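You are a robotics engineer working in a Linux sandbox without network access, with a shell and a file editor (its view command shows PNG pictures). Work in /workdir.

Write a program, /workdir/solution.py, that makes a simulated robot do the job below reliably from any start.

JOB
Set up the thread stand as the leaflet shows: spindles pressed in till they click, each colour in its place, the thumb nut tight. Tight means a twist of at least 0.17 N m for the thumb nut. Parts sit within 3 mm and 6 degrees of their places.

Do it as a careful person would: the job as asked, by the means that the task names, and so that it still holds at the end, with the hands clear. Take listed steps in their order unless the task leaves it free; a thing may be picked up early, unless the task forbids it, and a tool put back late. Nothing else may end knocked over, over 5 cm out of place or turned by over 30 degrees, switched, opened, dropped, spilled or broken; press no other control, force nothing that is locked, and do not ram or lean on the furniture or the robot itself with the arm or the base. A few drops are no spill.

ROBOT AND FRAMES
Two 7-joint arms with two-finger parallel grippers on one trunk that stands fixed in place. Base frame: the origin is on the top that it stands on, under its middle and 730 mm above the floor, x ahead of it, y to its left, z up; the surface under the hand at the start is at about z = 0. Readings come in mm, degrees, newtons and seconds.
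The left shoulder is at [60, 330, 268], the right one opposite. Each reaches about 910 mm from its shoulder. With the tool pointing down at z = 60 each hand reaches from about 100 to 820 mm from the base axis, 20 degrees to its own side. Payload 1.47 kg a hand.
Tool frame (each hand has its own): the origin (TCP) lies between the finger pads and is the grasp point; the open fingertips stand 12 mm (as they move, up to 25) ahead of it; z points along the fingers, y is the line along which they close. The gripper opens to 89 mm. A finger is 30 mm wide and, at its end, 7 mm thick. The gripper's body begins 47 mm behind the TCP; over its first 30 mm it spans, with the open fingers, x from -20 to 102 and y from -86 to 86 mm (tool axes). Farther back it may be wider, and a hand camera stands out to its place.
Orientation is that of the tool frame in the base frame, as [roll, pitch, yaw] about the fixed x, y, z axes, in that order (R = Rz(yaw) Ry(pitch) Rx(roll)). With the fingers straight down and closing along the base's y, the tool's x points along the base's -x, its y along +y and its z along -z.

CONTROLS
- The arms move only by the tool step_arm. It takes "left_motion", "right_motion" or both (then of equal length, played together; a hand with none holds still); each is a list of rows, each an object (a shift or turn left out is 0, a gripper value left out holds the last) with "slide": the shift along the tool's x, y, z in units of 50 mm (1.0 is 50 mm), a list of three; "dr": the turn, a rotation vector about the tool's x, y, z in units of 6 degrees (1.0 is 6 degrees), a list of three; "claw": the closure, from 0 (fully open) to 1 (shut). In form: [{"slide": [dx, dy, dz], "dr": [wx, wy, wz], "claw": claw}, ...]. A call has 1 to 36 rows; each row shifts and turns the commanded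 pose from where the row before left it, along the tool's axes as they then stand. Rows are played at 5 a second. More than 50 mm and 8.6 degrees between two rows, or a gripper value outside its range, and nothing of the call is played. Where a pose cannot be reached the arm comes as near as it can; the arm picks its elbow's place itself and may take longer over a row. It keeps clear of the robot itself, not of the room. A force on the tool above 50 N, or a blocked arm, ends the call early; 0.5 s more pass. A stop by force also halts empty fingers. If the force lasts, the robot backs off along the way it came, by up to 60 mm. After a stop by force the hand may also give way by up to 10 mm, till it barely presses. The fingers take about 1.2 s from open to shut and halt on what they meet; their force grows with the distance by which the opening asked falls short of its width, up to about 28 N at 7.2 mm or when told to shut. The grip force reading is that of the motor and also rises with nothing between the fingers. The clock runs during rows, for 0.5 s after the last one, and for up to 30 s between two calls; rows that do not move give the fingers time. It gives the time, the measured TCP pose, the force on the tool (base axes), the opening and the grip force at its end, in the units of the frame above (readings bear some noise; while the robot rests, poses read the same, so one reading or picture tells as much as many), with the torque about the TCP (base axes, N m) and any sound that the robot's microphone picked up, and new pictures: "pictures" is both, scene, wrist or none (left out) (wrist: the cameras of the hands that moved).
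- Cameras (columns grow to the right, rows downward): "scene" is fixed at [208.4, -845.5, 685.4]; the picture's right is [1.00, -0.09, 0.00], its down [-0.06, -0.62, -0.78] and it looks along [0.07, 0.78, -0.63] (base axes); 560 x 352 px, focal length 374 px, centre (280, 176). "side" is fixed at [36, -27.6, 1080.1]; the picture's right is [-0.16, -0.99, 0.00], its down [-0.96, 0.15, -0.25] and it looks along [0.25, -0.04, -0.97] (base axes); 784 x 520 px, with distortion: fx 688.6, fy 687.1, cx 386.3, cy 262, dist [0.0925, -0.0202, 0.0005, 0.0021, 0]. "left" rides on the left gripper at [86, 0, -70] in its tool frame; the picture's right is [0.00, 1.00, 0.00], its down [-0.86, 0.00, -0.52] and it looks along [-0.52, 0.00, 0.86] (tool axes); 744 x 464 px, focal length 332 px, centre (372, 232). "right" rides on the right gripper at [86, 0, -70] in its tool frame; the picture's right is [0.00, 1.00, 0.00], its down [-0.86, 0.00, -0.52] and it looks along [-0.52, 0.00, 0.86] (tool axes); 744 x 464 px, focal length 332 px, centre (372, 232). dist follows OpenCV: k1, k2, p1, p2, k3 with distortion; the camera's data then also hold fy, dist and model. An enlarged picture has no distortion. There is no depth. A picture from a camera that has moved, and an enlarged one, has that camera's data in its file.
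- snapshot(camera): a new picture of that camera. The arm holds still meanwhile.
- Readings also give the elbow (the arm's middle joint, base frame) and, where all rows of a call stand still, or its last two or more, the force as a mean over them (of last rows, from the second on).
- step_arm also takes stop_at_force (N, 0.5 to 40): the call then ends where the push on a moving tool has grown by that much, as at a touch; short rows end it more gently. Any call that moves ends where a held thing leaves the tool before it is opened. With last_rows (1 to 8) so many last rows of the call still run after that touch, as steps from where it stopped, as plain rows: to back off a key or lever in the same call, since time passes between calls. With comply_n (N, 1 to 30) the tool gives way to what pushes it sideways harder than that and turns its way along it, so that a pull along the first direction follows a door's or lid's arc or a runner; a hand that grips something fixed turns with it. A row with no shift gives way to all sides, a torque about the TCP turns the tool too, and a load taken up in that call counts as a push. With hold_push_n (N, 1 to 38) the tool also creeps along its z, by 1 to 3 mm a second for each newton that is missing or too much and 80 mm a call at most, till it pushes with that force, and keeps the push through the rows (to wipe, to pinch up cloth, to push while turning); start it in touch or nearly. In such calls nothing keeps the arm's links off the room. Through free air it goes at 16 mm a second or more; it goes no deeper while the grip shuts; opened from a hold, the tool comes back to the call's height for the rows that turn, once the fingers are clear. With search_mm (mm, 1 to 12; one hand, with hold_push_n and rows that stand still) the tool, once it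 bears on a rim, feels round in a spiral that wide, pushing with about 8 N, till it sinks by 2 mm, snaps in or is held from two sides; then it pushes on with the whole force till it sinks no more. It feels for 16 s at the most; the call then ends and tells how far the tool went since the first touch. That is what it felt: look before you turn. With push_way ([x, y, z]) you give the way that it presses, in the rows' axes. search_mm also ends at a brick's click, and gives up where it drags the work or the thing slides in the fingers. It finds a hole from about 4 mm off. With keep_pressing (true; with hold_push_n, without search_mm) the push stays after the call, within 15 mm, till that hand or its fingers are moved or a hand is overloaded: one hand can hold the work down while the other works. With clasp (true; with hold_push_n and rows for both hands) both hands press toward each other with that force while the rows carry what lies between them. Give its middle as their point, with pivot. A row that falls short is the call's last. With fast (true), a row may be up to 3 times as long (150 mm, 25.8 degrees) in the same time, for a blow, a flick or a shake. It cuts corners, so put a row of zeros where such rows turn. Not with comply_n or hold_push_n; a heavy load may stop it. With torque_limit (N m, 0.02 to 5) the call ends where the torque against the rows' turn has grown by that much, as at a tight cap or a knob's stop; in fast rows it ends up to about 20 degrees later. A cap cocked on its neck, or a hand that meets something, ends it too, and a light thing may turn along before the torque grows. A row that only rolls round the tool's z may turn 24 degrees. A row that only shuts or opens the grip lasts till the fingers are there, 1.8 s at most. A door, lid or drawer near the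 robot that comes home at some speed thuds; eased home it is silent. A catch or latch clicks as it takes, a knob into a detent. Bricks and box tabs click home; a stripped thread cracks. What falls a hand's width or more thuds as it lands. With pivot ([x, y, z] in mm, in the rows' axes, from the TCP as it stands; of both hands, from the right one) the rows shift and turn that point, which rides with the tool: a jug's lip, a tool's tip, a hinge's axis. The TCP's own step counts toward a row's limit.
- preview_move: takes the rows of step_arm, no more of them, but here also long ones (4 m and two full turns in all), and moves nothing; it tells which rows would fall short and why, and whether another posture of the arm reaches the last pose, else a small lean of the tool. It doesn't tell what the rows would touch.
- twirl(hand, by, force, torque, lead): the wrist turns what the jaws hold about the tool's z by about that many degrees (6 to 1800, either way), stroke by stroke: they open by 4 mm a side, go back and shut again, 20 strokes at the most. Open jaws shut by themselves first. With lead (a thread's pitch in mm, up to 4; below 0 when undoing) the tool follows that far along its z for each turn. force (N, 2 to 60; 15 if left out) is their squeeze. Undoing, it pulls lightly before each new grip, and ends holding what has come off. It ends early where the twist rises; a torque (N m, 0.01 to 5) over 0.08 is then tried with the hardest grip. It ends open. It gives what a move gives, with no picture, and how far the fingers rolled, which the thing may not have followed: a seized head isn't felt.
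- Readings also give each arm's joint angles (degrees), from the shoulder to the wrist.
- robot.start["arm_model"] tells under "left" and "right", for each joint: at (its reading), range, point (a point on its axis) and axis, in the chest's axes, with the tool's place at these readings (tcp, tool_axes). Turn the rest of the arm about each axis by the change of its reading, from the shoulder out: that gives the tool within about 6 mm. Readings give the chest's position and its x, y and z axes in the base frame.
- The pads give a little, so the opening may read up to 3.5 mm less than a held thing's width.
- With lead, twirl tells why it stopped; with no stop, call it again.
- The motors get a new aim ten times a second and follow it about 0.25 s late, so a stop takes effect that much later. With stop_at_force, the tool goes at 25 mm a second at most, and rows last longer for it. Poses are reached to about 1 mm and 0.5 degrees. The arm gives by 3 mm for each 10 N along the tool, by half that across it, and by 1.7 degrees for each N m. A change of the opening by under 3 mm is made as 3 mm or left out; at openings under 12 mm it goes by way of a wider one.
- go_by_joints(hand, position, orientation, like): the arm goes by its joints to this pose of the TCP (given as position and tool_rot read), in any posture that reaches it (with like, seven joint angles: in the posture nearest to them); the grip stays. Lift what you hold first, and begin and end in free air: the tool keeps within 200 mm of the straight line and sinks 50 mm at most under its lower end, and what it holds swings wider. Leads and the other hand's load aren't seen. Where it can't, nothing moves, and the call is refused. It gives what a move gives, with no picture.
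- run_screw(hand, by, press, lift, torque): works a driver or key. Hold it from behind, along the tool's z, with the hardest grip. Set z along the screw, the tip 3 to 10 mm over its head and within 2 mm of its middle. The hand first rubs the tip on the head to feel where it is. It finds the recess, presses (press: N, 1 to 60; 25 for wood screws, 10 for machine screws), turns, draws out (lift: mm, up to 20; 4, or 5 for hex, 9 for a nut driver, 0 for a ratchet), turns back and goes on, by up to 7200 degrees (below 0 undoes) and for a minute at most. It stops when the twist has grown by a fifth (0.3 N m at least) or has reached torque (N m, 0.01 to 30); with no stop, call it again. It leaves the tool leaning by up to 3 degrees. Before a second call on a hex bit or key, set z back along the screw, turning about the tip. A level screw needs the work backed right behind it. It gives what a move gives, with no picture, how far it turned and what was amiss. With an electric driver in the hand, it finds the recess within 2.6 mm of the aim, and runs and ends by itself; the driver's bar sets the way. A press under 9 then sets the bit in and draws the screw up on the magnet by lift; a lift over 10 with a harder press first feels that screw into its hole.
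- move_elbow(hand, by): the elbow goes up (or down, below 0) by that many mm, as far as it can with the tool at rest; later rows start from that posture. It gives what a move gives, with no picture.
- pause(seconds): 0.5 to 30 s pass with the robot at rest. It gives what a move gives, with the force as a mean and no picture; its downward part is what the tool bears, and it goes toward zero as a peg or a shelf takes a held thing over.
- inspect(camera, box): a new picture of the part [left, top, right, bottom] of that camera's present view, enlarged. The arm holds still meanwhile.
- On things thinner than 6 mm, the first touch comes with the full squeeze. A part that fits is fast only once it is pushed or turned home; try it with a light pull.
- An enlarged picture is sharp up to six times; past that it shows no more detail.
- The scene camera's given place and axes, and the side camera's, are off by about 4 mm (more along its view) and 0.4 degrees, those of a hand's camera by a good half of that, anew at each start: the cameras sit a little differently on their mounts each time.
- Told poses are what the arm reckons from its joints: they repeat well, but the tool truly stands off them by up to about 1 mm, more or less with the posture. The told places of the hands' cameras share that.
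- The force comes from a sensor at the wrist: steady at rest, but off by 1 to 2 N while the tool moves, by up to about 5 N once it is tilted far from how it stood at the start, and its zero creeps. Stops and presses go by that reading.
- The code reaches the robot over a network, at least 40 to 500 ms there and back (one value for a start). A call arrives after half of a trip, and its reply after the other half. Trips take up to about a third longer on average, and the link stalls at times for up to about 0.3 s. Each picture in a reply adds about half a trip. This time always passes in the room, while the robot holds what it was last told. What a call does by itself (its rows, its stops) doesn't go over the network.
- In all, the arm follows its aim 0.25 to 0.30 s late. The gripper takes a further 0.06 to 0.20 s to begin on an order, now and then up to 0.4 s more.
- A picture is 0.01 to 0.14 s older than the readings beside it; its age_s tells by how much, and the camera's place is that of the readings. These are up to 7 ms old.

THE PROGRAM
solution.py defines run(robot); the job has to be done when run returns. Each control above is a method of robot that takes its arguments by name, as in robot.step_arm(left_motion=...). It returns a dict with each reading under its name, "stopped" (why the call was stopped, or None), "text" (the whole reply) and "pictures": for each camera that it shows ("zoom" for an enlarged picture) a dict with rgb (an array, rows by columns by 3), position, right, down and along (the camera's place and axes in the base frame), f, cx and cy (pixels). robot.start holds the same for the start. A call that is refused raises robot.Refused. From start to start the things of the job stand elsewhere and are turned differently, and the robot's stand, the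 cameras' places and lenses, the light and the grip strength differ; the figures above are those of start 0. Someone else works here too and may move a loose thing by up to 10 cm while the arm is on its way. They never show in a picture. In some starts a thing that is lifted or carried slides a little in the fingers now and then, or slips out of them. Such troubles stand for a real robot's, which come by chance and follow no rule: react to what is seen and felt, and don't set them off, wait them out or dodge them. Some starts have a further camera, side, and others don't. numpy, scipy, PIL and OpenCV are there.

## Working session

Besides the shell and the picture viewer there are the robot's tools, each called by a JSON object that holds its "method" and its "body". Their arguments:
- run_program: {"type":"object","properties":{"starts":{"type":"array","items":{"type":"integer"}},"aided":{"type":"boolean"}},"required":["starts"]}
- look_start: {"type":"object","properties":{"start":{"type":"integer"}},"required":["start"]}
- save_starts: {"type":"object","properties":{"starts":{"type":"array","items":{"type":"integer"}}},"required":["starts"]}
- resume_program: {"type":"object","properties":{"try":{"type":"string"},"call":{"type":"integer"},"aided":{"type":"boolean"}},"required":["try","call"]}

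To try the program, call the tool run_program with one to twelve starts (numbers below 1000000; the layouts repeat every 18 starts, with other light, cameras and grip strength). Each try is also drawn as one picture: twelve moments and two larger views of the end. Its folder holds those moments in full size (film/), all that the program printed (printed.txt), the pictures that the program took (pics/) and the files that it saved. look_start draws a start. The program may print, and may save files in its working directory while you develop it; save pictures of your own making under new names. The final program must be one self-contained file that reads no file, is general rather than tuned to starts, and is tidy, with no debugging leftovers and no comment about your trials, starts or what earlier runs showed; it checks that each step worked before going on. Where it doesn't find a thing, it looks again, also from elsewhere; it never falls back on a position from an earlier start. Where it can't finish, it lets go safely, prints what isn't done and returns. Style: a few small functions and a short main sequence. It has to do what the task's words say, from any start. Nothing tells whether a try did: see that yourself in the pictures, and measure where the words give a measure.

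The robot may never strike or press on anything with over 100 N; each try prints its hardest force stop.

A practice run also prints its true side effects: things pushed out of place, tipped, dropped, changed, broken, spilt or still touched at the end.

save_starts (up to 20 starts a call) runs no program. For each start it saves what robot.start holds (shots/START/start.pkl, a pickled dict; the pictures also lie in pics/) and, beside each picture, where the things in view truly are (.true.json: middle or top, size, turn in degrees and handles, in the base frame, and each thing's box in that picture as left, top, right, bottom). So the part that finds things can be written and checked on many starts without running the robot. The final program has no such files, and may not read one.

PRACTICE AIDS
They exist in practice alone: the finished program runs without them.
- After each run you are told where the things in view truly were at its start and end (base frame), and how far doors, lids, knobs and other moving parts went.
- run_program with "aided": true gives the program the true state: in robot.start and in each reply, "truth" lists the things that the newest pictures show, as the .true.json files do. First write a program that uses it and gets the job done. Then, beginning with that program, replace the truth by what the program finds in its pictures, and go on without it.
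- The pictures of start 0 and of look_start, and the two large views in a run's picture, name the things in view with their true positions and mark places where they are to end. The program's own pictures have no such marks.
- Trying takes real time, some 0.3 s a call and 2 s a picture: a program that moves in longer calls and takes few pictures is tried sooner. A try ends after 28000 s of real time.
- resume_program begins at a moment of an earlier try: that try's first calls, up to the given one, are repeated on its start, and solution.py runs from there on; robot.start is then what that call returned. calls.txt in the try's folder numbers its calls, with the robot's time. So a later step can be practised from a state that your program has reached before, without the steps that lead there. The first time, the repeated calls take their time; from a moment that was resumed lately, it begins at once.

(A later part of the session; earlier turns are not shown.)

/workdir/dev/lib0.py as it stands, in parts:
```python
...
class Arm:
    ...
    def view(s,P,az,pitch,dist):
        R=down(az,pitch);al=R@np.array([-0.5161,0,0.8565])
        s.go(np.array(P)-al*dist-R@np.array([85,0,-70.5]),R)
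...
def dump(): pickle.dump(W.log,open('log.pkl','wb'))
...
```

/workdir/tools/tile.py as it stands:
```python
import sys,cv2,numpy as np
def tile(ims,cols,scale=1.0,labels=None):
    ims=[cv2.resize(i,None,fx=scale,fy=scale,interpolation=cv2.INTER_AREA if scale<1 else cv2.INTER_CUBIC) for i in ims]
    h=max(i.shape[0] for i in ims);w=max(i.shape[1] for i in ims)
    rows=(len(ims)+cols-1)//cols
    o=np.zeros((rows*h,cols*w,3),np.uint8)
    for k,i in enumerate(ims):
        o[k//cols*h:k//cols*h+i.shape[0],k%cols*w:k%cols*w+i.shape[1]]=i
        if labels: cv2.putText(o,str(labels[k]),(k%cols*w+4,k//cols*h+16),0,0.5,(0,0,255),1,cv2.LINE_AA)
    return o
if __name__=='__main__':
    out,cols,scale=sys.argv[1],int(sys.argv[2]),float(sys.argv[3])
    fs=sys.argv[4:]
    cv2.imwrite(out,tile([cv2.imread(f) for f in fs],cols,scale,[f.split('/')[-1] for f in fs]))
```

View /workdir/view/a.png

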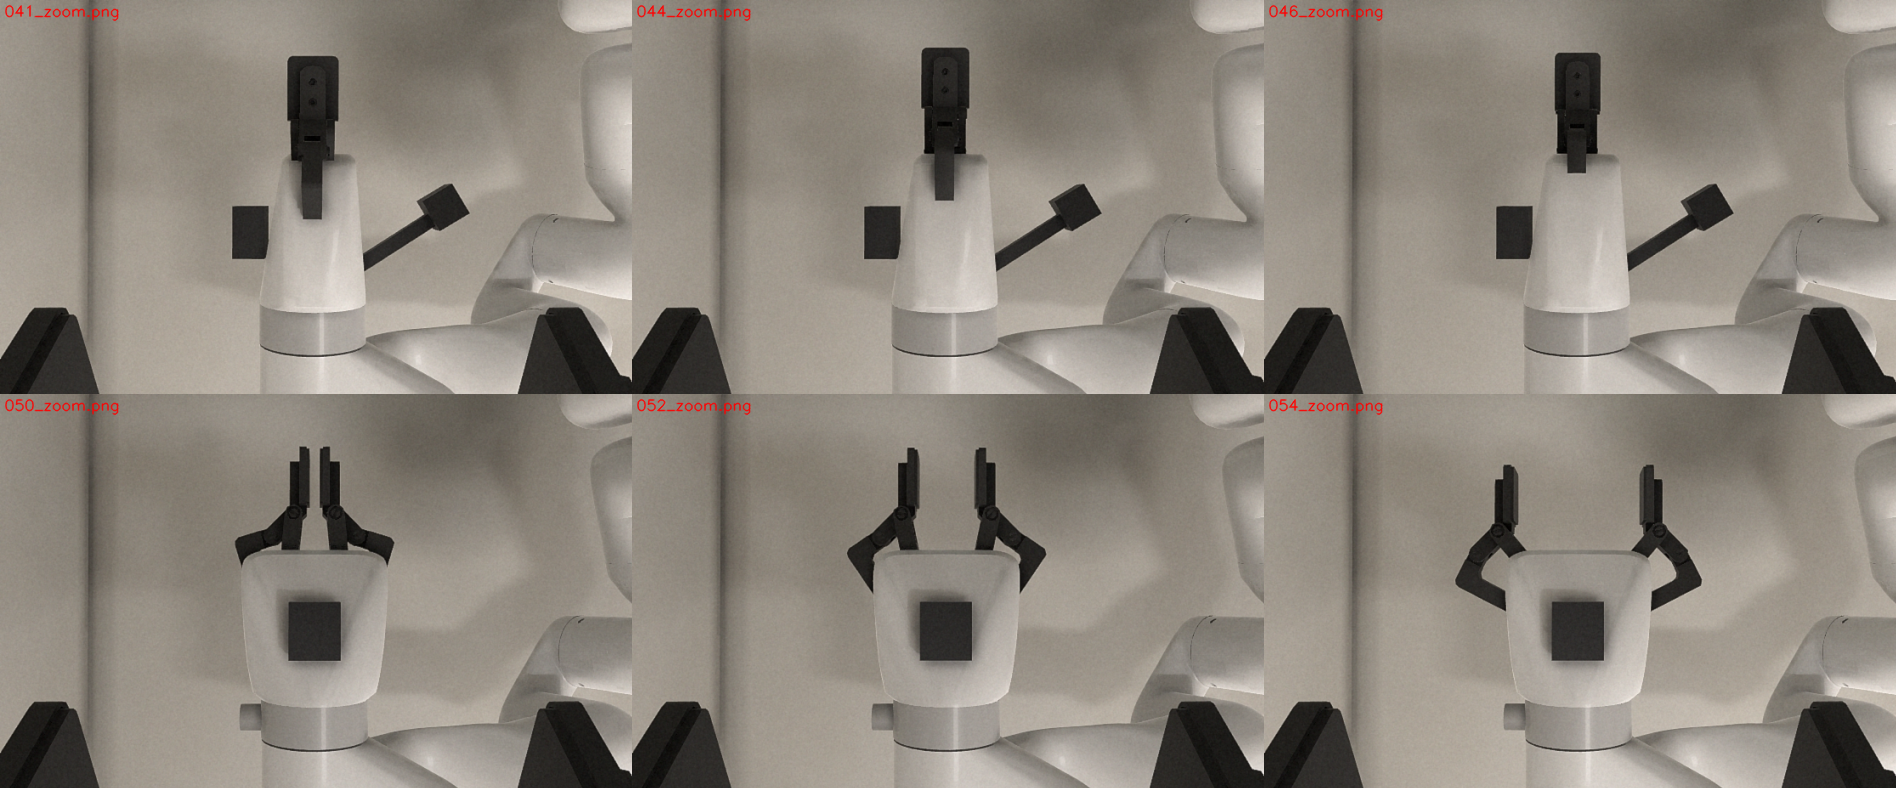

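```bash
cd /workdir
mkdir -p src && cat > src/10_geometry.py <<'E'
"""Sets up the thread stand as its leaflet shows, using the two hand cameras and the wrist force sensors.

Lengths are in mm, angles in degrees, forces in N. A pose is a 4x4 matrix in the robot's base frame.
"""
from dataclasses import dataclass, field
from functools import cached_property, lru_cache
from itertools import product

import cv2
import numpy as np
from scipy.optimize import least_squares
from scipy.spatial.transform import Rotation

X, Y, Z = np.eye(3)


# ------------------------------------------------------------------ geometry

def shift(x=0.0, y=0.0, z=0.0):
    pose = np.eye(4)
    pose[:3, 3] = x, y, z
    return pose


def turn(rotation_vector):
    pose = np.eye(4)
    pose[:3, :3] = cv2.Rodrigues(np.radians(np.asarray(rotation_vector, float)))[0]
    return pose


def turn_of(pose):
    return Rotation.from_matrix(pose[:3, :3]).as_rotvec(degrees=True)


def nudged(pose, move=(0, 0, 0), rotation_vector=(0, 0, 0)):
    """The pose moved, and turned about its own origin, both in the base's axes."""
    result = turn(rotation_vector) @ pose
    result[:3, 3] = pose[:3, 3] + move
    return result


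def apply(pose, points):
    return np.asarray(points, float) @ pose[:3, :3].T + pose[:3, 3]


def inverse(pose):
    return np.linalg.inv(pose)


def norm(vectors):
    return np.linalg.norm(vectors, axis=-1)


def unit(vectors):
    return vectors / np.maximum(norm(vectors), 1e-9)[..., None]


def angle_between(a, b):
    return np.degrees(np.arctan2(norm(np.cross(a, b)), a @ b))


def swing(a, b):
    """The rotation vector of the shortest turn from direction a to direction b."""
    return unit(np.cross(a, b) + 1e-8 * X) * angle_between(a, b)


def tilt_of(pose):
    return angle_between(pose[:3, 2], Z)


def circle(count):
    angles = np.arange(count) * 2 * np.pi / count
    return np.stack([np.cos(angles), np.sin(angles)], 1)


class Solid:
    """A convex body between two level outlines of equally many corners."""

    def __init__(self, low, high, z0, z1, pose=np.eye(4)):
        count = len(low)
        self.low = apply(pose, np.c_[low, np.full(count, z0)])
        self.high = apply(pose, np.c_[high, np.full(count, z1)])
        self.corners = np.vstack([self.low, self.high])
        sides = unit(np.cross(np.roll(self.low, -1, 0) - self.low, self.high - self.low))
        self.normals = np.vstack([sides, -pose[:3, 2], pose[:3, 2]])
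        self.offsets = (self.normals * np.vstack([self.low, self.low[0], self.high[0]])).sum(1)

    def edges(self, spacing):
        """Points along the edges, with each one's direction and the normals of its two faces."""
        count, rows = len(self.low), []
        for i in range(count):
            j = (i + 1) % count
            for a, b, face in ((self.low[i], self.low[j], count), (self.high[i], self.high[j], count + 1),
                               (self.low[j], self.high[j], j)):
                steps = max(1, round(norm(b - a) / spacing)) if norm(b - a) > 0.05 else 0
                rows += [(a + (b - a) * (k + 0.5) / steps, unit(b - a), self.normals[i], self.normals[face])
                         for k in range(steps)]
        return np.array(rows)

    def distance(self, points):
        """Signed distance of the points; it is understated next to an edge."""
        return (points @ self.normals.T - self.offsets).max(-1)

    def hides(self, eye, points, slack=0.15):
        """Which of the points have this body between them and the eye."""
        start = points @ self.normals.T - self.offsets + slack
        end = eye @ self.normals.T - self.offsets + slack
        crossing = start / np.where(start == end, 1e-9, start - end)
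        enter = np.where(start > 0, np.where(end > 0, 2, crossing), 0).max(1)
        leave = np.where((end > 0) & (start <= 0), crossing, 1).min(1)
        return enter < leave

    def facing_side(self, eye):
        """The corners of the side faces that are turned to the eye."""
        facing = self.normals[:-2] @ eye - self.offsets[:-2]
        facing = facing >= min(0, facing.max())
        return self.corners[np.tile(facing | np.roll(facing, 1), 2)]


def drum(z0, z1, r0, r1=None, at=(0, 0), count=48, pose=np.eye(4)):
    outline = circle(count) / np.cos(np.pi / count)
    return Solid(outline * r0 + at, outline * (r1 or r0) + at, z0, z1, pose)


def ring(z, radius, at=(0, 0), count=32):
    """The rim of a hole: it is seen, but hides nothing."""
    return drum(z - 0.01, z, radius, at=at, count=count)


def block(xs, ys, zs, radius=0, pose=np.eye(4)):
    (x0, x1), (y0, y1) = sorted(xs), sorted(ys)
    centres = [(x1 - radius, y1 - radius), (x0 + radius, y1 - radius),
               (x0 + radius, y0 + radius), (x1 - radius, y0 + radius)]
    arcs = [np.roll(circle(24), -6 * k, 0)[:7 if radius else 1] * radius + centre for k, centre in enumerate(centres)]
    return Solid(np.vstack(arcs), np.vstack(arcs), *zs, pose)


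class Shape:
    """A rigid thing made of solids."""

    def __init__(self, *solids, spacing=1.5):
        self.solids, self.spacing = solids, spacing
        self.corners = np.vstack([solid.corners for solid in solids])

    @cached_property
    def edges(self):
        return np.vstack([solid.edges(self.spacing) for solid in self.solids])

    def contour(self, eye):
        """The points and directions of the creases and outlines that are seen from the eye."""
        points, directions, first, second = self.edges.transpose(1, 0, 2)
        front = [((eye - points) * normals).sum(1) > 0 for normals in (first, second)]
        sharp = (first * second).sum(1) < 0.85
        seen = np.flatnonzero(np.where(sharp, front[0] | front[1], front[0] ^ front[1]))
        for solid in self.solids:
            seen = seen[~solid.hides(eye, points[seen])]
        return points[seen], directions[seen]

    def distance(self, points):
        return np.min([solid.distance(points) for solid in self.solids], 0)
E
cat > tools/meas.py <<'E'
import pickle,sys
exec(open('/workdir/src/10_geometry.py').read())
def ray(c,uv): return unit(c['along']+c['right']*(uv[0]-c['cx'])/c['f']+c['down']*(uv[1]-c['cy'])/c['f'])
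def tri(obs):
    A=np.zeros((3,3));b=np.zeros(3)
    for c,uv in obs:
        d=ray(c,uv);M=np.eye(3)-np.outer(d,d);A+=M;b+=M@c['position']
    return np.linalg.solve(A,b)
def atz(c,uv,z):
    d=ray(c,uv);return c['position']+d*(z-c['position'][2])/d[2]
E
python3 - <<'E'
exec(open('/workdir/tools/meas.py').read())
L=pickle.load(open('/workdir/runs/003_start0/log.pkl','rb'))
for i,c in enumerate(L):
    print(i,c['tag'],c['f'],c['cx'],c['cy'],c['rgb'].shape[:2],(c['R'].T@(c['position']-c['p'])).round(2),(c['R'].T@c['along']).round(4),(c['R'].T@c['right']).round(4)) if i in(0,1,2,3,7,8,17,22,27) else print(i,c['tag'],end='; ')
np.set_printoptions(precision=1,suppress=True)
t=lambda u,v,col,row:((u-632*col)/.85,(v-394*row)/.85)
Bi=inverse(shift(315,-98,0)@turn(Z*9))
for n,a,b,c in(('hole',(915,212),(1575,252),(305,590)),('pin1',(803,131),(1706,335),(149,495)),('pin2',(834,326),(1480,362),(420,457)),('sock',(1016,165),(1595,160),None)):
    o=[(L[1],t(*a,1,0)),(L[3],t(*b,2,0))]+([(L[5],t(*c,0,1))] if c else [])
    print(n,apply(Bi,tri(o)))
for b,c in(((1340,281),(561,554)),((1820,222),(62,622))): print(apply(Bi,tri([(L[3],t(*b,2,0)),(L[5],t(*c,0,1))])))
E
```

```text
0 base top 332.4 372.0 232.0 (464, 744) [ 84.28  -0.59 -71.15] [-5.168e-01 -3.000e-04  8.561e-01] [0.0014 1.     0.0012]
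1 base top 995.0 369.0 236.5 (464, 744) [ 84.4   -0.59 -70.97] [-5.172e-01 -4.000e-04  8.559e-01] [0.0015 1.     0.0014]
2 base 332.4 372.0 232.0 (464, 744) [ 83.76  -0.96 -71.09] [-0.517   0.0009  0.8559] [3.3e-03 1.0e+00 9.0e-04]
3 base 995.0 366.0 242.5 (464, 744) [ 83.56  -0.96 -71.09] [-0.5169  0.0009  0.856 ] [0.0038 1.     0.0012]
4 base; 5 base; 6 rb top; 7 thread guide bar 997.1 663.0 262.0 (464, 744) [ 83.91  -1.4  -71.41] [-5.143e-01  4.000e-04  8.576e-01] [ 3.e-04  1.e+00 -3.e-04]
8 red bobbin 1994.2 -174.0 691.0 (464, 744) [ 83.91  -1.4  -71.41] [-5.143e-01  6.000e-04  8.576e-01] [ 5.e-04  1.e+00 -4.e-04]
9 blue thread cone; 10 bar; 11 bar; 12 cone; 13 bob; 14 bob; 15 bob; 16 cone; 17 lb top 332.4 372.0 232.0 (464, 744) [ 85.58  -1.31 -70.61] [-5.162e-01  2.000e-04  8.565e-01] [9.0000e-04 1.0001e+00 2.0000e-04]
18 thumb nut; 19 cone holder; 20 spindle; 21 mast; 22 lb 332.4 372.0 232.0 (464, 744) [ 85.7  -0.9 -70.4] [-0.5167  0.0019  0.8562] [ 6.e-04  1.e+00 -2.e-03]
23 thumb nut; 24 cone holder; 25 spindle; 26 mast; 27 mast 332.4 372.0 232.0 (464, 744) [ 85.91  -1.1  -71.37] [-5.171e-01 -1.000e-04  8.560e-01] [0.0019 1.     0.0012]
28 mast top; 29 sp top; hole [  0.7 -11.   40.8]
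pin1 [ 11.4 -45.3  59.9]
pin2 [-10.2 -43.1  63.3]
sock [-0.  25.7 50. ]
[-72.9  -9.4  40.4]
[ 71.3 -10.3  40.3]
```

```bash
cd /workdir && cat > src/30_vision.py <<'E'


# ------------------------------------------------------------------ pictures

def camera_pose(shot):
    pose = shift(*shot['position'])
    pose[:3, :3] = Rotation.from_matrix(np.array([shot['right'], shot['down'], shot['along']]).T).as_matrix()
    return pose


class Picture:
    """A picture with its camera's pose and the solids (the fingers) that stand in its view."""

    def __init__(self, shot, camera, covers=()):
        self.rgb, self.focal, self.camera, self.covers = shot['rgb'], shot['f'], camera, covers
        self.centre = np.array([shot['cx'], shot['cy']]) - 0.5
        self.size = np.array(self.rgb.shape[1::-1])

    @property
    def eye(self):
        return self.camera[:3, 3]

    @cached_property
    def tones(self):
        return np.log(cv2.GaussianBlur(self.rgb.astype(np.float32), (0, 0), 0.8) + 60)

    def project(self, points, camera=None):
        camera = self.camera if camera is None else camera
        local = (points - camera[:3, 3]) @ camera[:3, :3]
        return self.centre + self.focal * local[..., :2] / np.maximum(local[..., 2:], 1)

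    def on_level(self, pixels, height):
        """Where the rays through the pixels meet a level plane."""
        flat = (np.asarray(pixels, float) - self.centre) / self.focal
        rays = np.concatenate([flat, np.ones_like(flat[..., :1])], -1) @ self.camera[:3, :3].T
        return self.eye + rays * (height - self.eye[2]) / np.minimum(rays[..., 2:], -0.05)

    def scale(self, point):
        """Pixels per mm at a point."""
        return self.focal / max((point - self.eye) @ self.camera[:3, 2], 20)

    def shows(self, points, border=3):
        pixels = self.project(points)
        shown = ((pixels > border) & (pixels < self.size - 1 - border)).all(-1)
        for pose, shape in self.covers:
            back = inverse(pose)
            for solid in shape.solids:
                shown &= ~solid.hides(apply(back, self.eye), apply(back, points), -0.3)
        return shown

    def sample(self, image, pixels):
        flat = pixels.reshape(len(pixels), -1, 2).astype(np.float32)
        values = cv2.remap(image, flat, None, cv2.INTER_LINEAR, borderMode=cv2.BORDER_REPLICATE)
        return values.reshape(*pixels.shape[:-1], -1)

    def edges_near(self, pixels, normals, reach):
        """How far along each normal the likeliest edge lies, and how clear it is (0 to 1)."""
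        steps = np.arange(-np.ceil(reach) - 2, np.ceil(reach) + 3)
        lines = pixels[:, None] + steps[:, None] * normals[:, None]
        along = (normals[:, ::-1] * [1, -1])[:, None]
        tones = np.mean([self.sample(self.tones, lines + k * along) for k in (-1.5, 0, 1.5)], 0)
        slope = norm(tones[:, 2:] - tones[:, :-2])
        before, peak, after, steps = slope[:, :-2], slope[:, 1:-1], slope[:, 2:], steps[2:-2]
        clearness = np.clip((peak - 0.02) / 0.06, 0, None) * ((peak >= before) & (peak > after))
        best = np.arange(len(pixels)), (np.sqrt(clearness) * np.exp(-1.5 * (steps / reach) ** 2)).argmax(1)
        fraction = (before - after)[best] / np.minimum(2 * (before - 2 * peak + after)[best], -1e-6)
        return steps[best[1]] + np.clip(fraction, -1, 1), np.minimum(clearness[best], 1)


@dataclass
class Match:
    """Contour points of a shape, paired with edges in a picture."""
    points: np.ndarray
    pixels: np.ndarray
    normals: np.ndarray
    weights: np.ndarray
    tolerance: float

    def misses(self, picture, pose, camera=None):
        seen = picture.project(apply(pose, self.points), camera)
        return ((seen - self.pixels) * self.normals).sum(1) / self.tolerance


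def match_edges(picture, shape, pose, reach):
    points, directions = shape.contour(apply(inverse(pose), picture.eye))
    shown = picture.shows(apply(pose, points))
    points, directions = points[shown], directions[shown]
    pixels = picture.project(apply(pose, points))
    normals = unit(picture.project(apply(pose, points + 0.1 * directions)) - pixels)[:, ::-1] * [1, -1]
    reach = max(reach * picture.scale(pose[:3, 3]), 2)
    offsets, clearness = picture.edges_near(pixels, normals, reach) if len(points) else np.zeros((2, 0))
    tolerance = reach / 3
    weights = np.sqrt(clearness / (1 + (offsets / tolerance) ** 2))
    return Match(points, pixels + offsets[:, None] * normals, normals, weights, tolerance)


def fit_edges(pictures, shape, guess, spread, reaches=(3, 2, 1.2, 0.7, 0.5, 0.4)):
    """Lays a shape's contour on the pictures' edges. Gives the pose and the share of the contour that agrees.

    spread says how far the pose may be from the guess: three shifts and three turns, in the base's axes.
    """
    def pose_at(values):
        return nudged(guess, *(values * spread).reshape(2, 3))

    def residuals(values):
        pose = pose_at(values)
        return np.concatenate([m.weights * m.misses(p, pose) for p, m in zip(pictures, matches)] + [3 * values])

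    values = np.zeros(6)
    for reach in np.repeat(reaches, 2):
        matches = [match_edges(picture, shape, pose_at(values), reach) for picture in pictures]
        values = gauss_newton(residuals, values)
    weights = np.concatenate([m.weights for m in matches])
    return pose_at(values), (weights > 0.5).sum() / max(len(weights), 30)


def gauss_newton(residuals, values, step=1e-3):
    now = residuals(values)
    slopes = np.array([(residuals(values + step * axis) - now) / step for axis in np.eye(len(values))]).T
    return values - np.linalg.lstsq(slopes, now, rcond=None)[0]
E
cat > tools/cal.py <<'E'
import pickle,sys,time
sys.path.insert(0,'/workdir/tools')
from tile import tile
for f in('10_geometry','30_vision'): exec(open(f'/workdir/src/{f}.py').read())
np.set_printoptions(precision=2,suppress=True,linewidth=170)
def overlay(pic,items,k=1,crop=None):
    im=cv2.resize(pic.rgb[:,:,::-1],None,fx=k,fy=k,interpolation=cv2.INTER_CUBIC)
    allp=[]
    for shape,pose in items:
        pts,_=shape.contour(apply(inverse(pose),pic.eye));pts=apply(pose,pts);pts=pts[pic.shows(pts)]
        px=(pic.project(pts)+.5)*k-.5;allp.append(px)
        for u,v in px: cv2.circle(im,(int(round(u*16)),int(round(v*16))),8,(255,0,255),-1,cv2.LINE_8,4)
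    if crop and len(np.vstack(allp)):
        px=np.vstack(allp);c=(px.min(0)+px.max(0))/2;s=(px.max(0)-px.min(0)).max()*1.15+10
        M=np.array([[crop/s,0,crop/2-c[0]*crop/s],[0,crop/s,crop/2-c[1]*crop/s]])
        im=cv2.warpAffine(cv2.resize(pic.rgb[:,:,::-1],None,fx=k,fy=k),M,(crop,crop),flags=cv2.INTER_CUBIC)
        for u,v in px@M[:,:2].T+M[:,2]: cv2.circle(im,(int(round(u*16)),int(round(v*16))),8,(255,0,255),-1,cv2.LINE_8,4)
    return im
def calib(obs,make,dims,poses,free,reaches=(3,2,2,1.2,1.2,.7,.7,.5,.5,.4,.4),mount=True,tiltfree=0.05):
    """obs: list of (picture, pose index). Fits dims (names in free), poses and a camera mount correction."""
    names=list(free);told=[p.camera.copy() for p,_ in obs]
    x=np.r_[np.zeros(6),np.zeros(6*len(poses)),[dims[n] for n in names],np.zeros(3*len(obs))]
    nd=len(names);o=6+6*len(poses)
    def un(x):
        M=shift(*x[:3])@turn(x[3:6])
        return M,[nudged(p,x[6+6*i:9+6*i],x[9+6*i:12+6*i]) for i,p in enumerate(poses)],dict(dims,**dict(zip(names,x[o:o+nd]))),x[o+nd:].reshape(-1,3)
    x0=x.copy()
    for reach in reaches:
        M,P,D,J=un(x);sh=make(**D)
        E0=sh.edges[:,0]
        dE=[]
        for n in names:
            for e in(1e-4,-1e-4):
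                E=make(**dict(D,**{n:D[n]+e})).edges[:,0]
                if len(E)==len(E0):break
            dE.append((E-E0)/e if len(E)==len(E0) else 0*E0)
        dE=np.array(dE).reshape(nd,len(E0),3)
        from scipy.spatial import cKDTree
        T=cKDTree(E0);ms=[]
        for (p,i),t,j in zip(obs,told,J):
            p.camera=shift(*j)@t@M;m=match_edges(p,sh,P[i],reach);m.idx=T.query(m.points)[1];m.p0=m.points;ms.append(m)
        xb=x.copy()
        def res(x):
            M,P,D,J=un(x);r=[]
            for (p,i),t,m,j in zip(obs,told,ms,J):
                m.points=m.p0+np.tensordot(x[o:o+nd]-xb[o:o+nd],dE[:,m.idx],1)
                r.append(m.weights*m.misses(p,P[i],shift(*j)@t@M))
            r+=[3*x[:6]/np.array([2,2,2,.3,.3,.3])*(1 if mount else 1000),3*(x[6:o].reshape(-1,6)/[5,5,1 if tiltfree<1 else 5,tiltfree,tiltfree,3]).ravel(),3*(x-x0)[o:o+nd]/4,3*J.ravel()/.3]
            return np.concatenate(r)
        x=gauss_newton(res,x)
    M,P,D,J=un(x)
    print('mount',x[:6],'jit',np.abs(J).max().round(2),'agree',np.round([(m.weights>.5).mean() for m in ms],2));print(x[6:o].reshape(-1,6));print({n:round(float(D[n]),2) for n in names})
    return make(**D),P,D,M
E
cat > /tmp/c1.py <<'E'
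exec(open('/workdir/tools/cal.py').read())
L=pickle.load(open('/workdir/runs/003_start0/log.pkl','rb'))
pic=lambda i:Picture(L[i],camera_pose(L[i]))
def base(hl,hw,pz,cr,du,dv,dz,dr,hr,hr2,hz,sv,sw,si,sz,pu,pv,pr,ph):
    s=[block((-hl,hl),(-hw,hw),(0,pz),cr),block((-sw,sw),(sv-sw,sv+sw),(pz,sz))]
    for u in(-du,0,du): s+=[drum(pz,dz,dr,at=(u,dv)),ring(dz,hr,(u,dv))]
    for u in(-pu,pu): s+=[drum(pz,ph-1,pr,at=(u,pv),count=16),drum(ph-1,ph,pr,pr-1,at=(u,pv),count=16)]
    return Shape(*s,spacing=3.01)
D=dict(hl=125,hw=62,pz=28,cr=20,du=72,dv=-10,dz=40,dr=23,hr=5,hr2=4,hz=1,sv=48,sw=10.5,si=8,sz=50,pu=36,pv=-44,pr=2.5,ph=42)
obs=[(pic(i),0) for i in range(6)]
sh,P,D,M=calib(obs,base,D,[shift(315,-98,0)@turn(Z*9)],[k for k in D if k not in('hr2','hz','si')],reaches=(6,6,4,4,3,2,2,1.2,1.2,.7,.7,.5,.5,.4,.4))
cv2.imwrite('/workdir/view/a.png',tile([overlay(obs[i][0],[(sh,P[0])]) for i in(1,3,4,5)],2))
E
python3 /tmp/c1.py
```

```text
mount [ 2.19 -1.23  0.05  0.61  0.06 -0.17] jit 0.21 agree [0.76 0.63 0.68 0.51 0.74 0.59]
[[-0.45  0.63 -0.77 -0.03  0.04  0.  ]]
{'hl': 124.25, 'hw': 62.65, 'pz': 17.24, 'cr': 19.9, 'du': 74.05, 'dv': -10.61, 'dz': 33.41, 'dr': 25.42, 'hr': 4.11, 'sv': 47.79, 'sw': 10.88, 'sz': 44.25, 'pu': 36.88, 'pv': -45.61, 'pr': 0.99, 'ph': 34.67}
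```

View /workdir/view/a.png

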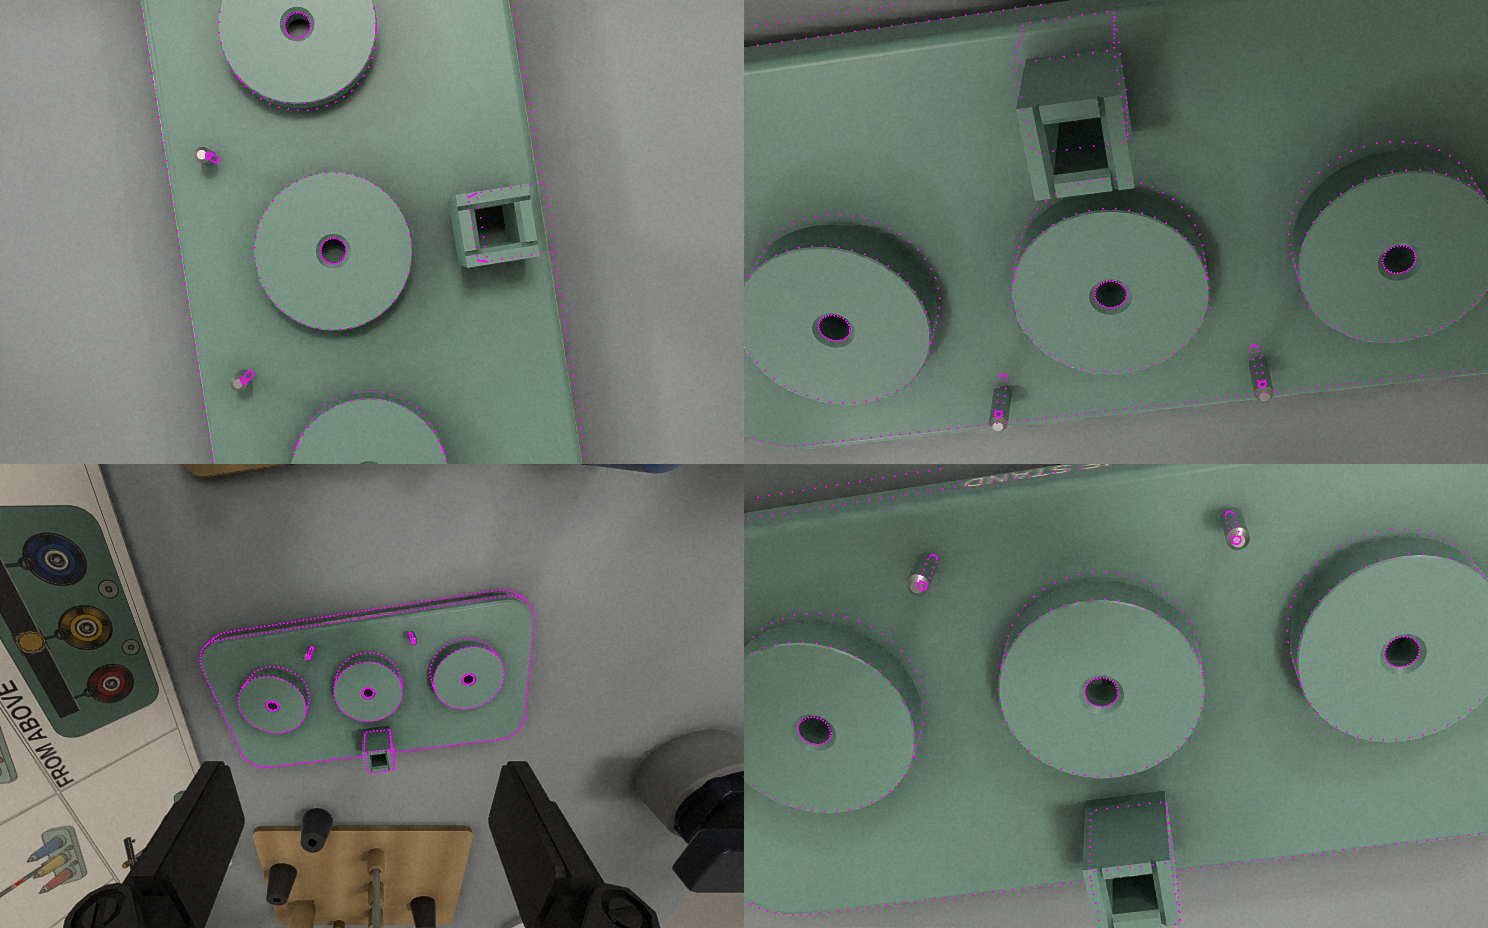

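```bash
cd /workdir && cat > /tmp/c1.py <<'E'
exec(open('/workdir/tools/cal.py').read())
L=pickle.load(open('/workdir/runs/003_start0/log.pkl','rb'))
pic=lambda i,M=np.eye(4):Picture(L[i],camera_pose(L[i])@M)
def base(hl,hw,pz,cr,du,dv,dz,dr,hr,hr2,hz,sv,sw,si,sz,pu,pv,pr,ph,bev,fz):
    s=[block((-hl,hl),(-hw,hw),(fz,pz-bev),cr),block((-sw,sw),(sv-sw,sv+sw),(pz,sz))]
    for u in(-du,0,du): s+=[drum(pz,dz,dr,at=(u,dv)),ring(dz,hr,(u,dv))]
    for u in(-pu,pu): s+=[drum(pz,ph-1,pr,at=(u,pv),count=16),drum(ph-1,ph,pr,pr-1,at=(u,pv),count=16)]
    sh=Shape(*s,spacing=3.01)
    extra=np.vstack([ring(dz-hz,hr2,(u,dv)).edges(3) for u in(-du,0,du)])
    class S2:
        edges=np.vstack([sh.edges,extra])
        def contour(s,eye):
            p,d=sh.contour(eye);return np.vstack([p,extra[::2,0]]),np.vstack([d,extra[::2,1]])
    return S2()
D=dict(hl=125,hw=62,pz=23,cr=22,du=74,dv=-10,dz=33,dr=25.4,hr=5.5,hr2=4.2,hz=1.5,sv=40,sw=11.5,si=8,sz=50,pu=37,pv=-46,pr=2.5,ph=39,bev=1,fz=1)
obs=[(pic(i),0) for i in range(6)]
sh,P,D,M=calib(obs,base,D,[shift(315,-98,0)@turn(Z*9)],[],reaches=(6,6,4,4,3,2))
obs=[(pic(i,M),0) for i in range(6)]
sh,P,D,M2=calib(obs,base,D,P,[k for k in D if k not in('si','sz')],reaches=(2,1.2,1.2,1,1,.7,.7,.5,.5,.4,.4))
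pickle.dump(M@M2,open('/tmp/Mr.pkl','wb'))
cv2.imwrite('/workdir/view/a.png',tile([overlay(obs[i][0],[(sh,P[0])]) for i in(1,3,4,5)],2))
E
python3 /tmp/c1.py
```

```text
mount [ 2.7  -4.46  0.29 -0.12 -0.1  -0.1 ] jit 0.32 agree [0.58 0.86 0.49 0.66 0.46 0.66]
[[-0.08 -0.28 -1.57  0.02 -0.    0.  ]]
{}
mount [-0.18 -0.81 -0.75  0.08  0.09  0.02] jit 0.21 agree [0.86 0.92 0.87 0.8  0.88 0.83]
[[-0.32  0.04  0.73 -0.02  0.05 -0.07]]
{'hl': 123.7, 'hw': 61.48, 'pz': 20.27, 'cr': 20.92, 'du': 74.76, 'dv': -9.86, 'dz': 31.13, 'dr': 25.71, 'hr': 4.14, 'hr2': 4.12, 'hz': 0.21, 'sv': 42.07, 'sw': 11.3, 'pu': 37.37, 'pv': -46.76, 'pr': 2.6, 'ph': 35.16, 'bev': 1.29, 'fz': -2.89}
```

View /workdir/view/a.png

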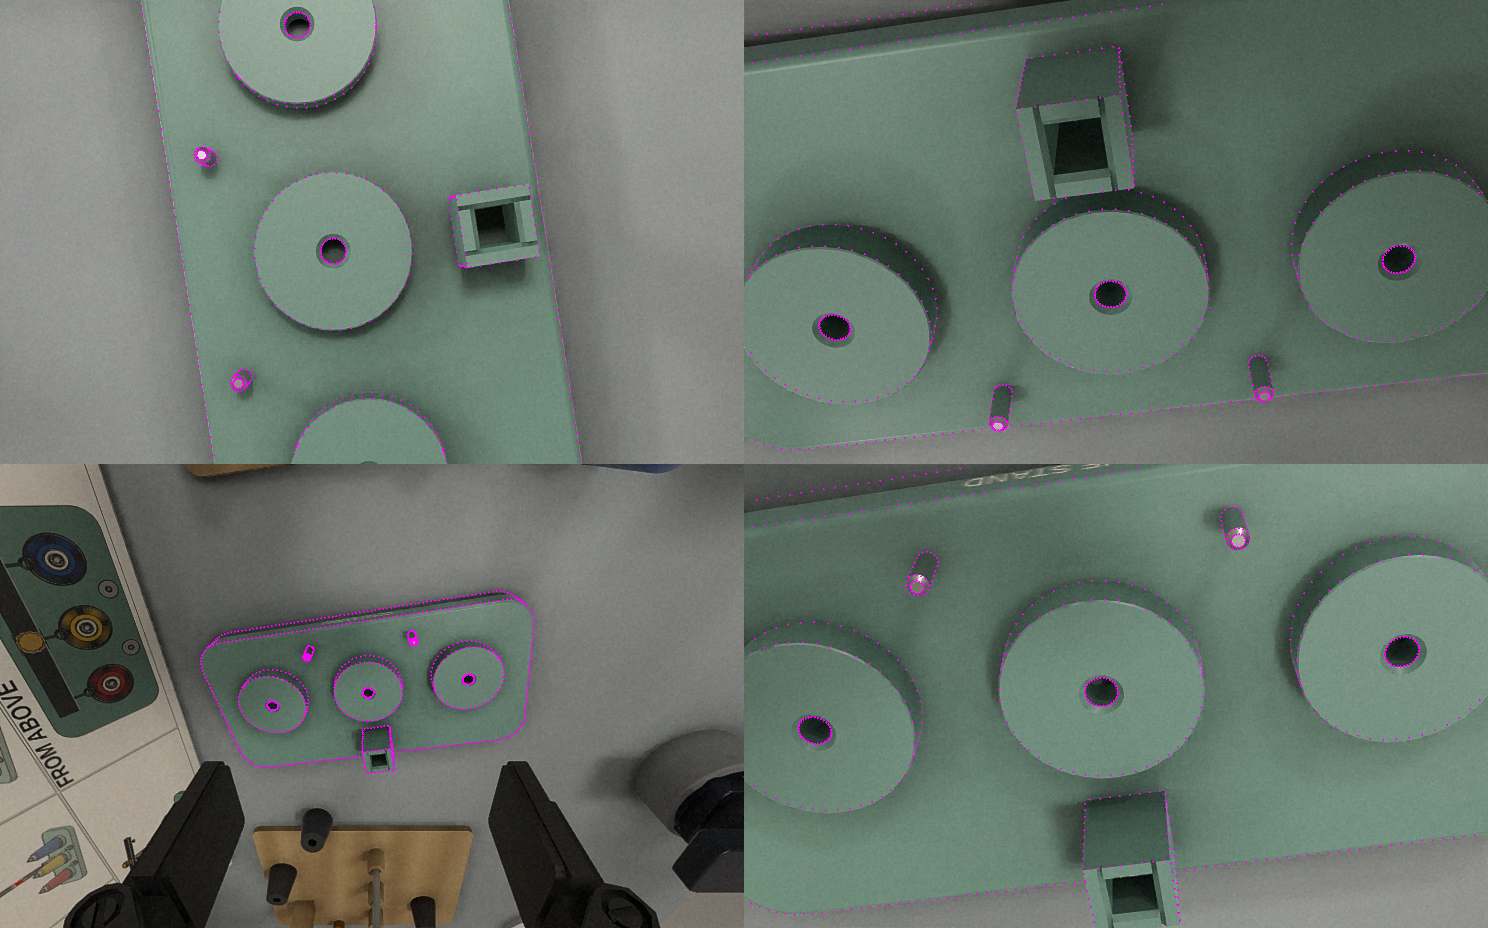

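```bash
cd /workdir && cat > /tmp/c2.py <<'E'
exec(open('/workdir/tools/cal.py').read())
L=pickle.load(open('/workdir/runs/003_start0/log.pkl','rb'))
Mr=pickle.load(open('/tmp/Mr.pkl','rb'))
pic=lambda i,M=np.eye(4):Picture(L[i],camera_pose(L[i])@M)
ims=[]
def go(ids,M,make,D,poses,free=None,show=(),mount=False,first=(4,4,3,2),**k):
    obs=[(pic(i,M),j) for i,j in ids]
    sh,P,D,M1=calib(obs,make,D,poses,[],reaches=first,mount=mount,**k)
    obs=[(pic(i,M@M1),j) for i,j in ids]
    sh,P,D,M2=calib(obs,make,D,P,free or list(D),reaches=(2,2,1.2,1.2,1,1,.7,.7,.5,.5,.4,.4),mount=mount,**k)
    for s in show: ims.append(overlay(obs[s][0],[(sh,P[obs[s][1]])],crop=470))
    return M@M1@M2
cone=lambda fh,r0,r1,h1,t0,t1,hr:Shape(drum(0,fh,25),drum(fh,h1,r0,r1),drum(h1,78,t0,t1),ring(78,hr))
go([(7,0),(12,0),(16,1),(6,0),(6,1)],Mr,cone,dict(fh=3,r0=24,r1=15,h1=71,t0=11,t1=10,hr=6.7),[shift(321,-353,8),shift(307,-447,8)],show=(1,2))
bob=lambda r,t,r0,hr,h:Shape(drum(0,t,r),drum(t,h-t,r0),drum(h-t,h,r),ring(h,hr))
go([(14,0),(7,0),(13,0),(0,0)],Mr,bob,dict(r=10.5,t=1,r0=10,hr=3.4,h=12),[shift(278,-280,8)],show=(0,))
bar=lambda hl,hw,z0,z1,hh,eu,ev,er,ez:Shape(block((-hl,hl),(-hw,hw),(z0,z1)),block((-hh,hh),(-hh,hh),(z1-.01,z1)),*[ring(ez,er,(u,-ev)) for u in(-eu,0,eu)],spacing=2.01)
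go([(7,0),(11,0),(6,0),(10,0),(13,0)],Mr,bar,dict(hl=92,hw=9,z0=0,z1=9,hh=4.5,eu=75,ev=28,er=6,ez=4),[shift(397,-359,20)@turn(Z*-84)@shift(0,12.5)],show=(0,1))
hol=lambda r0,r1,hr:Shape(drum(0,34,r0,r1),ring(34,hr))
Ml=go([(24,0),(20,1),(25,1),(17,0),(17,1),(22,0),(22,1),(27,1)],np.eye(4),hol,dict(r0=16.5,r1=12,hr=4.5),[shift(424,161,8),shift(247,234,8)],show=(0,),mount=True)
nut=lambda r0,h0,r1,h1,r2:Shape(drum(0,h0,r0),drum(h0,h1,r1),drum(h1,21,r1,r2))
go([(18,0),(21,0),(23,0),(27,0)],Ml,nut,dict(r0=8,h0=10,r1=11.2,h1=19.5,r2=9.8),[shift(362,287,8)],show=(0,2))
def board(sr,sh,su,sv,mu,mv,mw,mh):
    s=[block((-125,125),(-105,105),(0,8),10),block((mu-mw,mu+mw),(mv-mw,mv+mw),(8,mh))]
    for u in(-su,0,su): s+=[drum(8,sh,sr,at=(u,sv),count=24),drum(8,107,4,at=(u,sv),count=24),drum(107,108,4,3,at=(u,sv),count=24)]
    return Shape(*s,spacing=3.01)
go([(17,0),(20,0),(21,0),(22,0),(25,0),(26,0),(27,0),(29,0)],Ml,board,dict(sr=9.5,sh=30,su=65,sv=-15,mu=-50,mv=80,mw=11.5,mh=42),[shift(325,190,0)@turn(Z*-90)],show=(5,4))
mast=lambda w,h0,n,h1,r,r2,h2:Shape(block((-w,w),(-w,w),(40,h0)),block((-n,n),(-n,n),(h0,h1)),drum(h1,h2,r,count=24),drum(h2,198,r,r2,count=24),spacing=1.21)
go([(21,0),(28,0),(27,0),(17,0)],Ml,mast,dict(w=6,h0=180,n=4,h1=188,r=3,r2=2,h2=196.5),[shift(405,240,8)],show=())
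ims.append(overlay(pic(28,Ml),[(mast(6,180,4,188,3,2,196.5),shift(405,240,8))])[:,137:607])
cv2.imwrite('/workdir/view/a.png',tile(ims,4))
E
python3 /tmp/c2.py
```

```text
mount [ 0.  0.  0. -0. -0.  0.] jit 0.19 agree [0.97 0.95 0.51 0.9  0.81]
[[-0.14 -0.51  0.03 -0.01 -0.   -0.3 ]
 [-0.4  -0.58 -0.4  -0.    0.01 -0.09]]
{}
mount [-0. -0. -0.  0. -0.  0.] jit 0.27 agree [0.91 0.63 0.37 0.86 0.85]
[[-0.14  0.   -0.96  0.    0.02 -0.44]
 [ 0.09 -0.08 -0.19 -0.    0.02  0.31]]
{'fh': 4.24, 'r0': 23.91, 'r1': 15.62, 'h1': 70.82, 't0': 11.16, 't1': 10.04, 'hr': 6.8}
mount [-0. -0. -0.  0. -0.  0.] jit 0.18 agree [1.   0.93 0.83 0.88]
[[-0.56  0.24  0.06 -0.    0.   -0.12]]
{}
mount [ 0. -0. -0.  0.  0.  0.] jit 0.32 agree [0.74 0.88 0.97 0.98]
[[-0.14 -0.38  0.8  -0.01  0.   -0.5 ]]
{'r': 10.21, 't': 0.13, 'r0': 10.19, 'hr': 2.79, 'h': 9.29}
mount [ 0.  0.  0. -0.  0.  0.] jit 0.19 agree [0.74 0.82 0.76 0.7  0.72]
[[-1.27 -0.01 -0.87 -0.    0.01  0.38]]
{}
mount [ 0. -0.  0.  0. -0.  0.] jit 0.39 agree [0.96 0.92 0.91 0.99 0.91]
[[-0.25  0.16 -0.01 -0.02  0.    0.3 ]]
{'hl': 91.9, 'hw': 9.8, 'z0': -0.08, 'z1': 8.08, 'hh': 4.42, 'eu': 74.92, 'ev': 27.22, 'er': 5.66, 'ez': 4.9}
mount [ 0.49 -0.08 -0.35 -0.11  0.06  0.03] jit 0.07 agree [0.99 0.99 0.99 0.97 0.99 0.97 0.98 0.97]
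[[-0.18 -0.87  0.02 -0.    0.    0.1 ]
 [ 0.13 -0.72  0.05 -0.    0.   -0.15]]
{}
mount [ 0.43 -0.12 -0.39 -0.   -0.07 -0.02] jit 0.08 agree [0.89 0.8  0.96 0.97 0.99 0.97 0.98 0.98]
[[ 0.13 -0.15 -0.07  0.    0.    0.8 ]
 [-0.1  -0.13 -0.02 -0.    0.    0.63]]
{'r0': 16.88, 'r1': 11.98, 'hr': 4.44}
mount [-0.  0.  0. -0. -0.  0.] jit 0.12 agree [0.93 0.98 0.97 0.9 ]
[[-0.16 -0.75 -0.24  0.   -0.    0.16]]
{}
mount [ 0.  0.  0. -0.  0.  0.] jit 0.08 agree [0.54 0.88 0.6  0.92]
[[ 0.27 -0.09  0.21 -0.   -0.    0.44]]
{'r0': 7.85, 'h0': 10.82, 'r1': 11.61, 'h1': 18.73, 'r2': 9.7}
mount [ 0.  0. -0. -0.  0. -0.] jit 0.24 agree [0.46 0.93 0.56 0.52 0.81 0.71 0.6  0.72]
[[-0.18 -1.01 -0.35 -0.02  0.   -0.07]]
{}
mount [ 0. -0. -0.  0.  0. -0.] jit 0.24 agree [0.49 0.9  0.6  0.53 0.79 0.7  0.65 0.64]
[[ 0.59  0.16 -0.18  0.02 -0.04  0.  ]]
{'sr': 9.99, 'sh': 29.62, 'su': 65.16, 'sv': -15.58, 'mu': -50.11, 'mv': 79.63, 'mw': 12.66, 'mh': 42.11}
mount [-0.  0.  0. -0.  0.  0.] jit 0.16 agree [0.81 0.88 0.88 0.72]
[[-0.14 -0.93 -0.42 -0.02 -0.02  0.11]]
{}
mount [-0. -0.  0.  0.  0.  0.] jit 0.22 agree [0.72 0.88 0.88 0.72]
[[ 0.15 -0.07 -0.33 -0.05 -0.04 -0.27]]
{'w': 6.03, 'h0': 180.48, 'n': 4.04, 'h1': 188.08, 'r': 3.01, 'r2': 2.01, 'h2': 196.42}
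```

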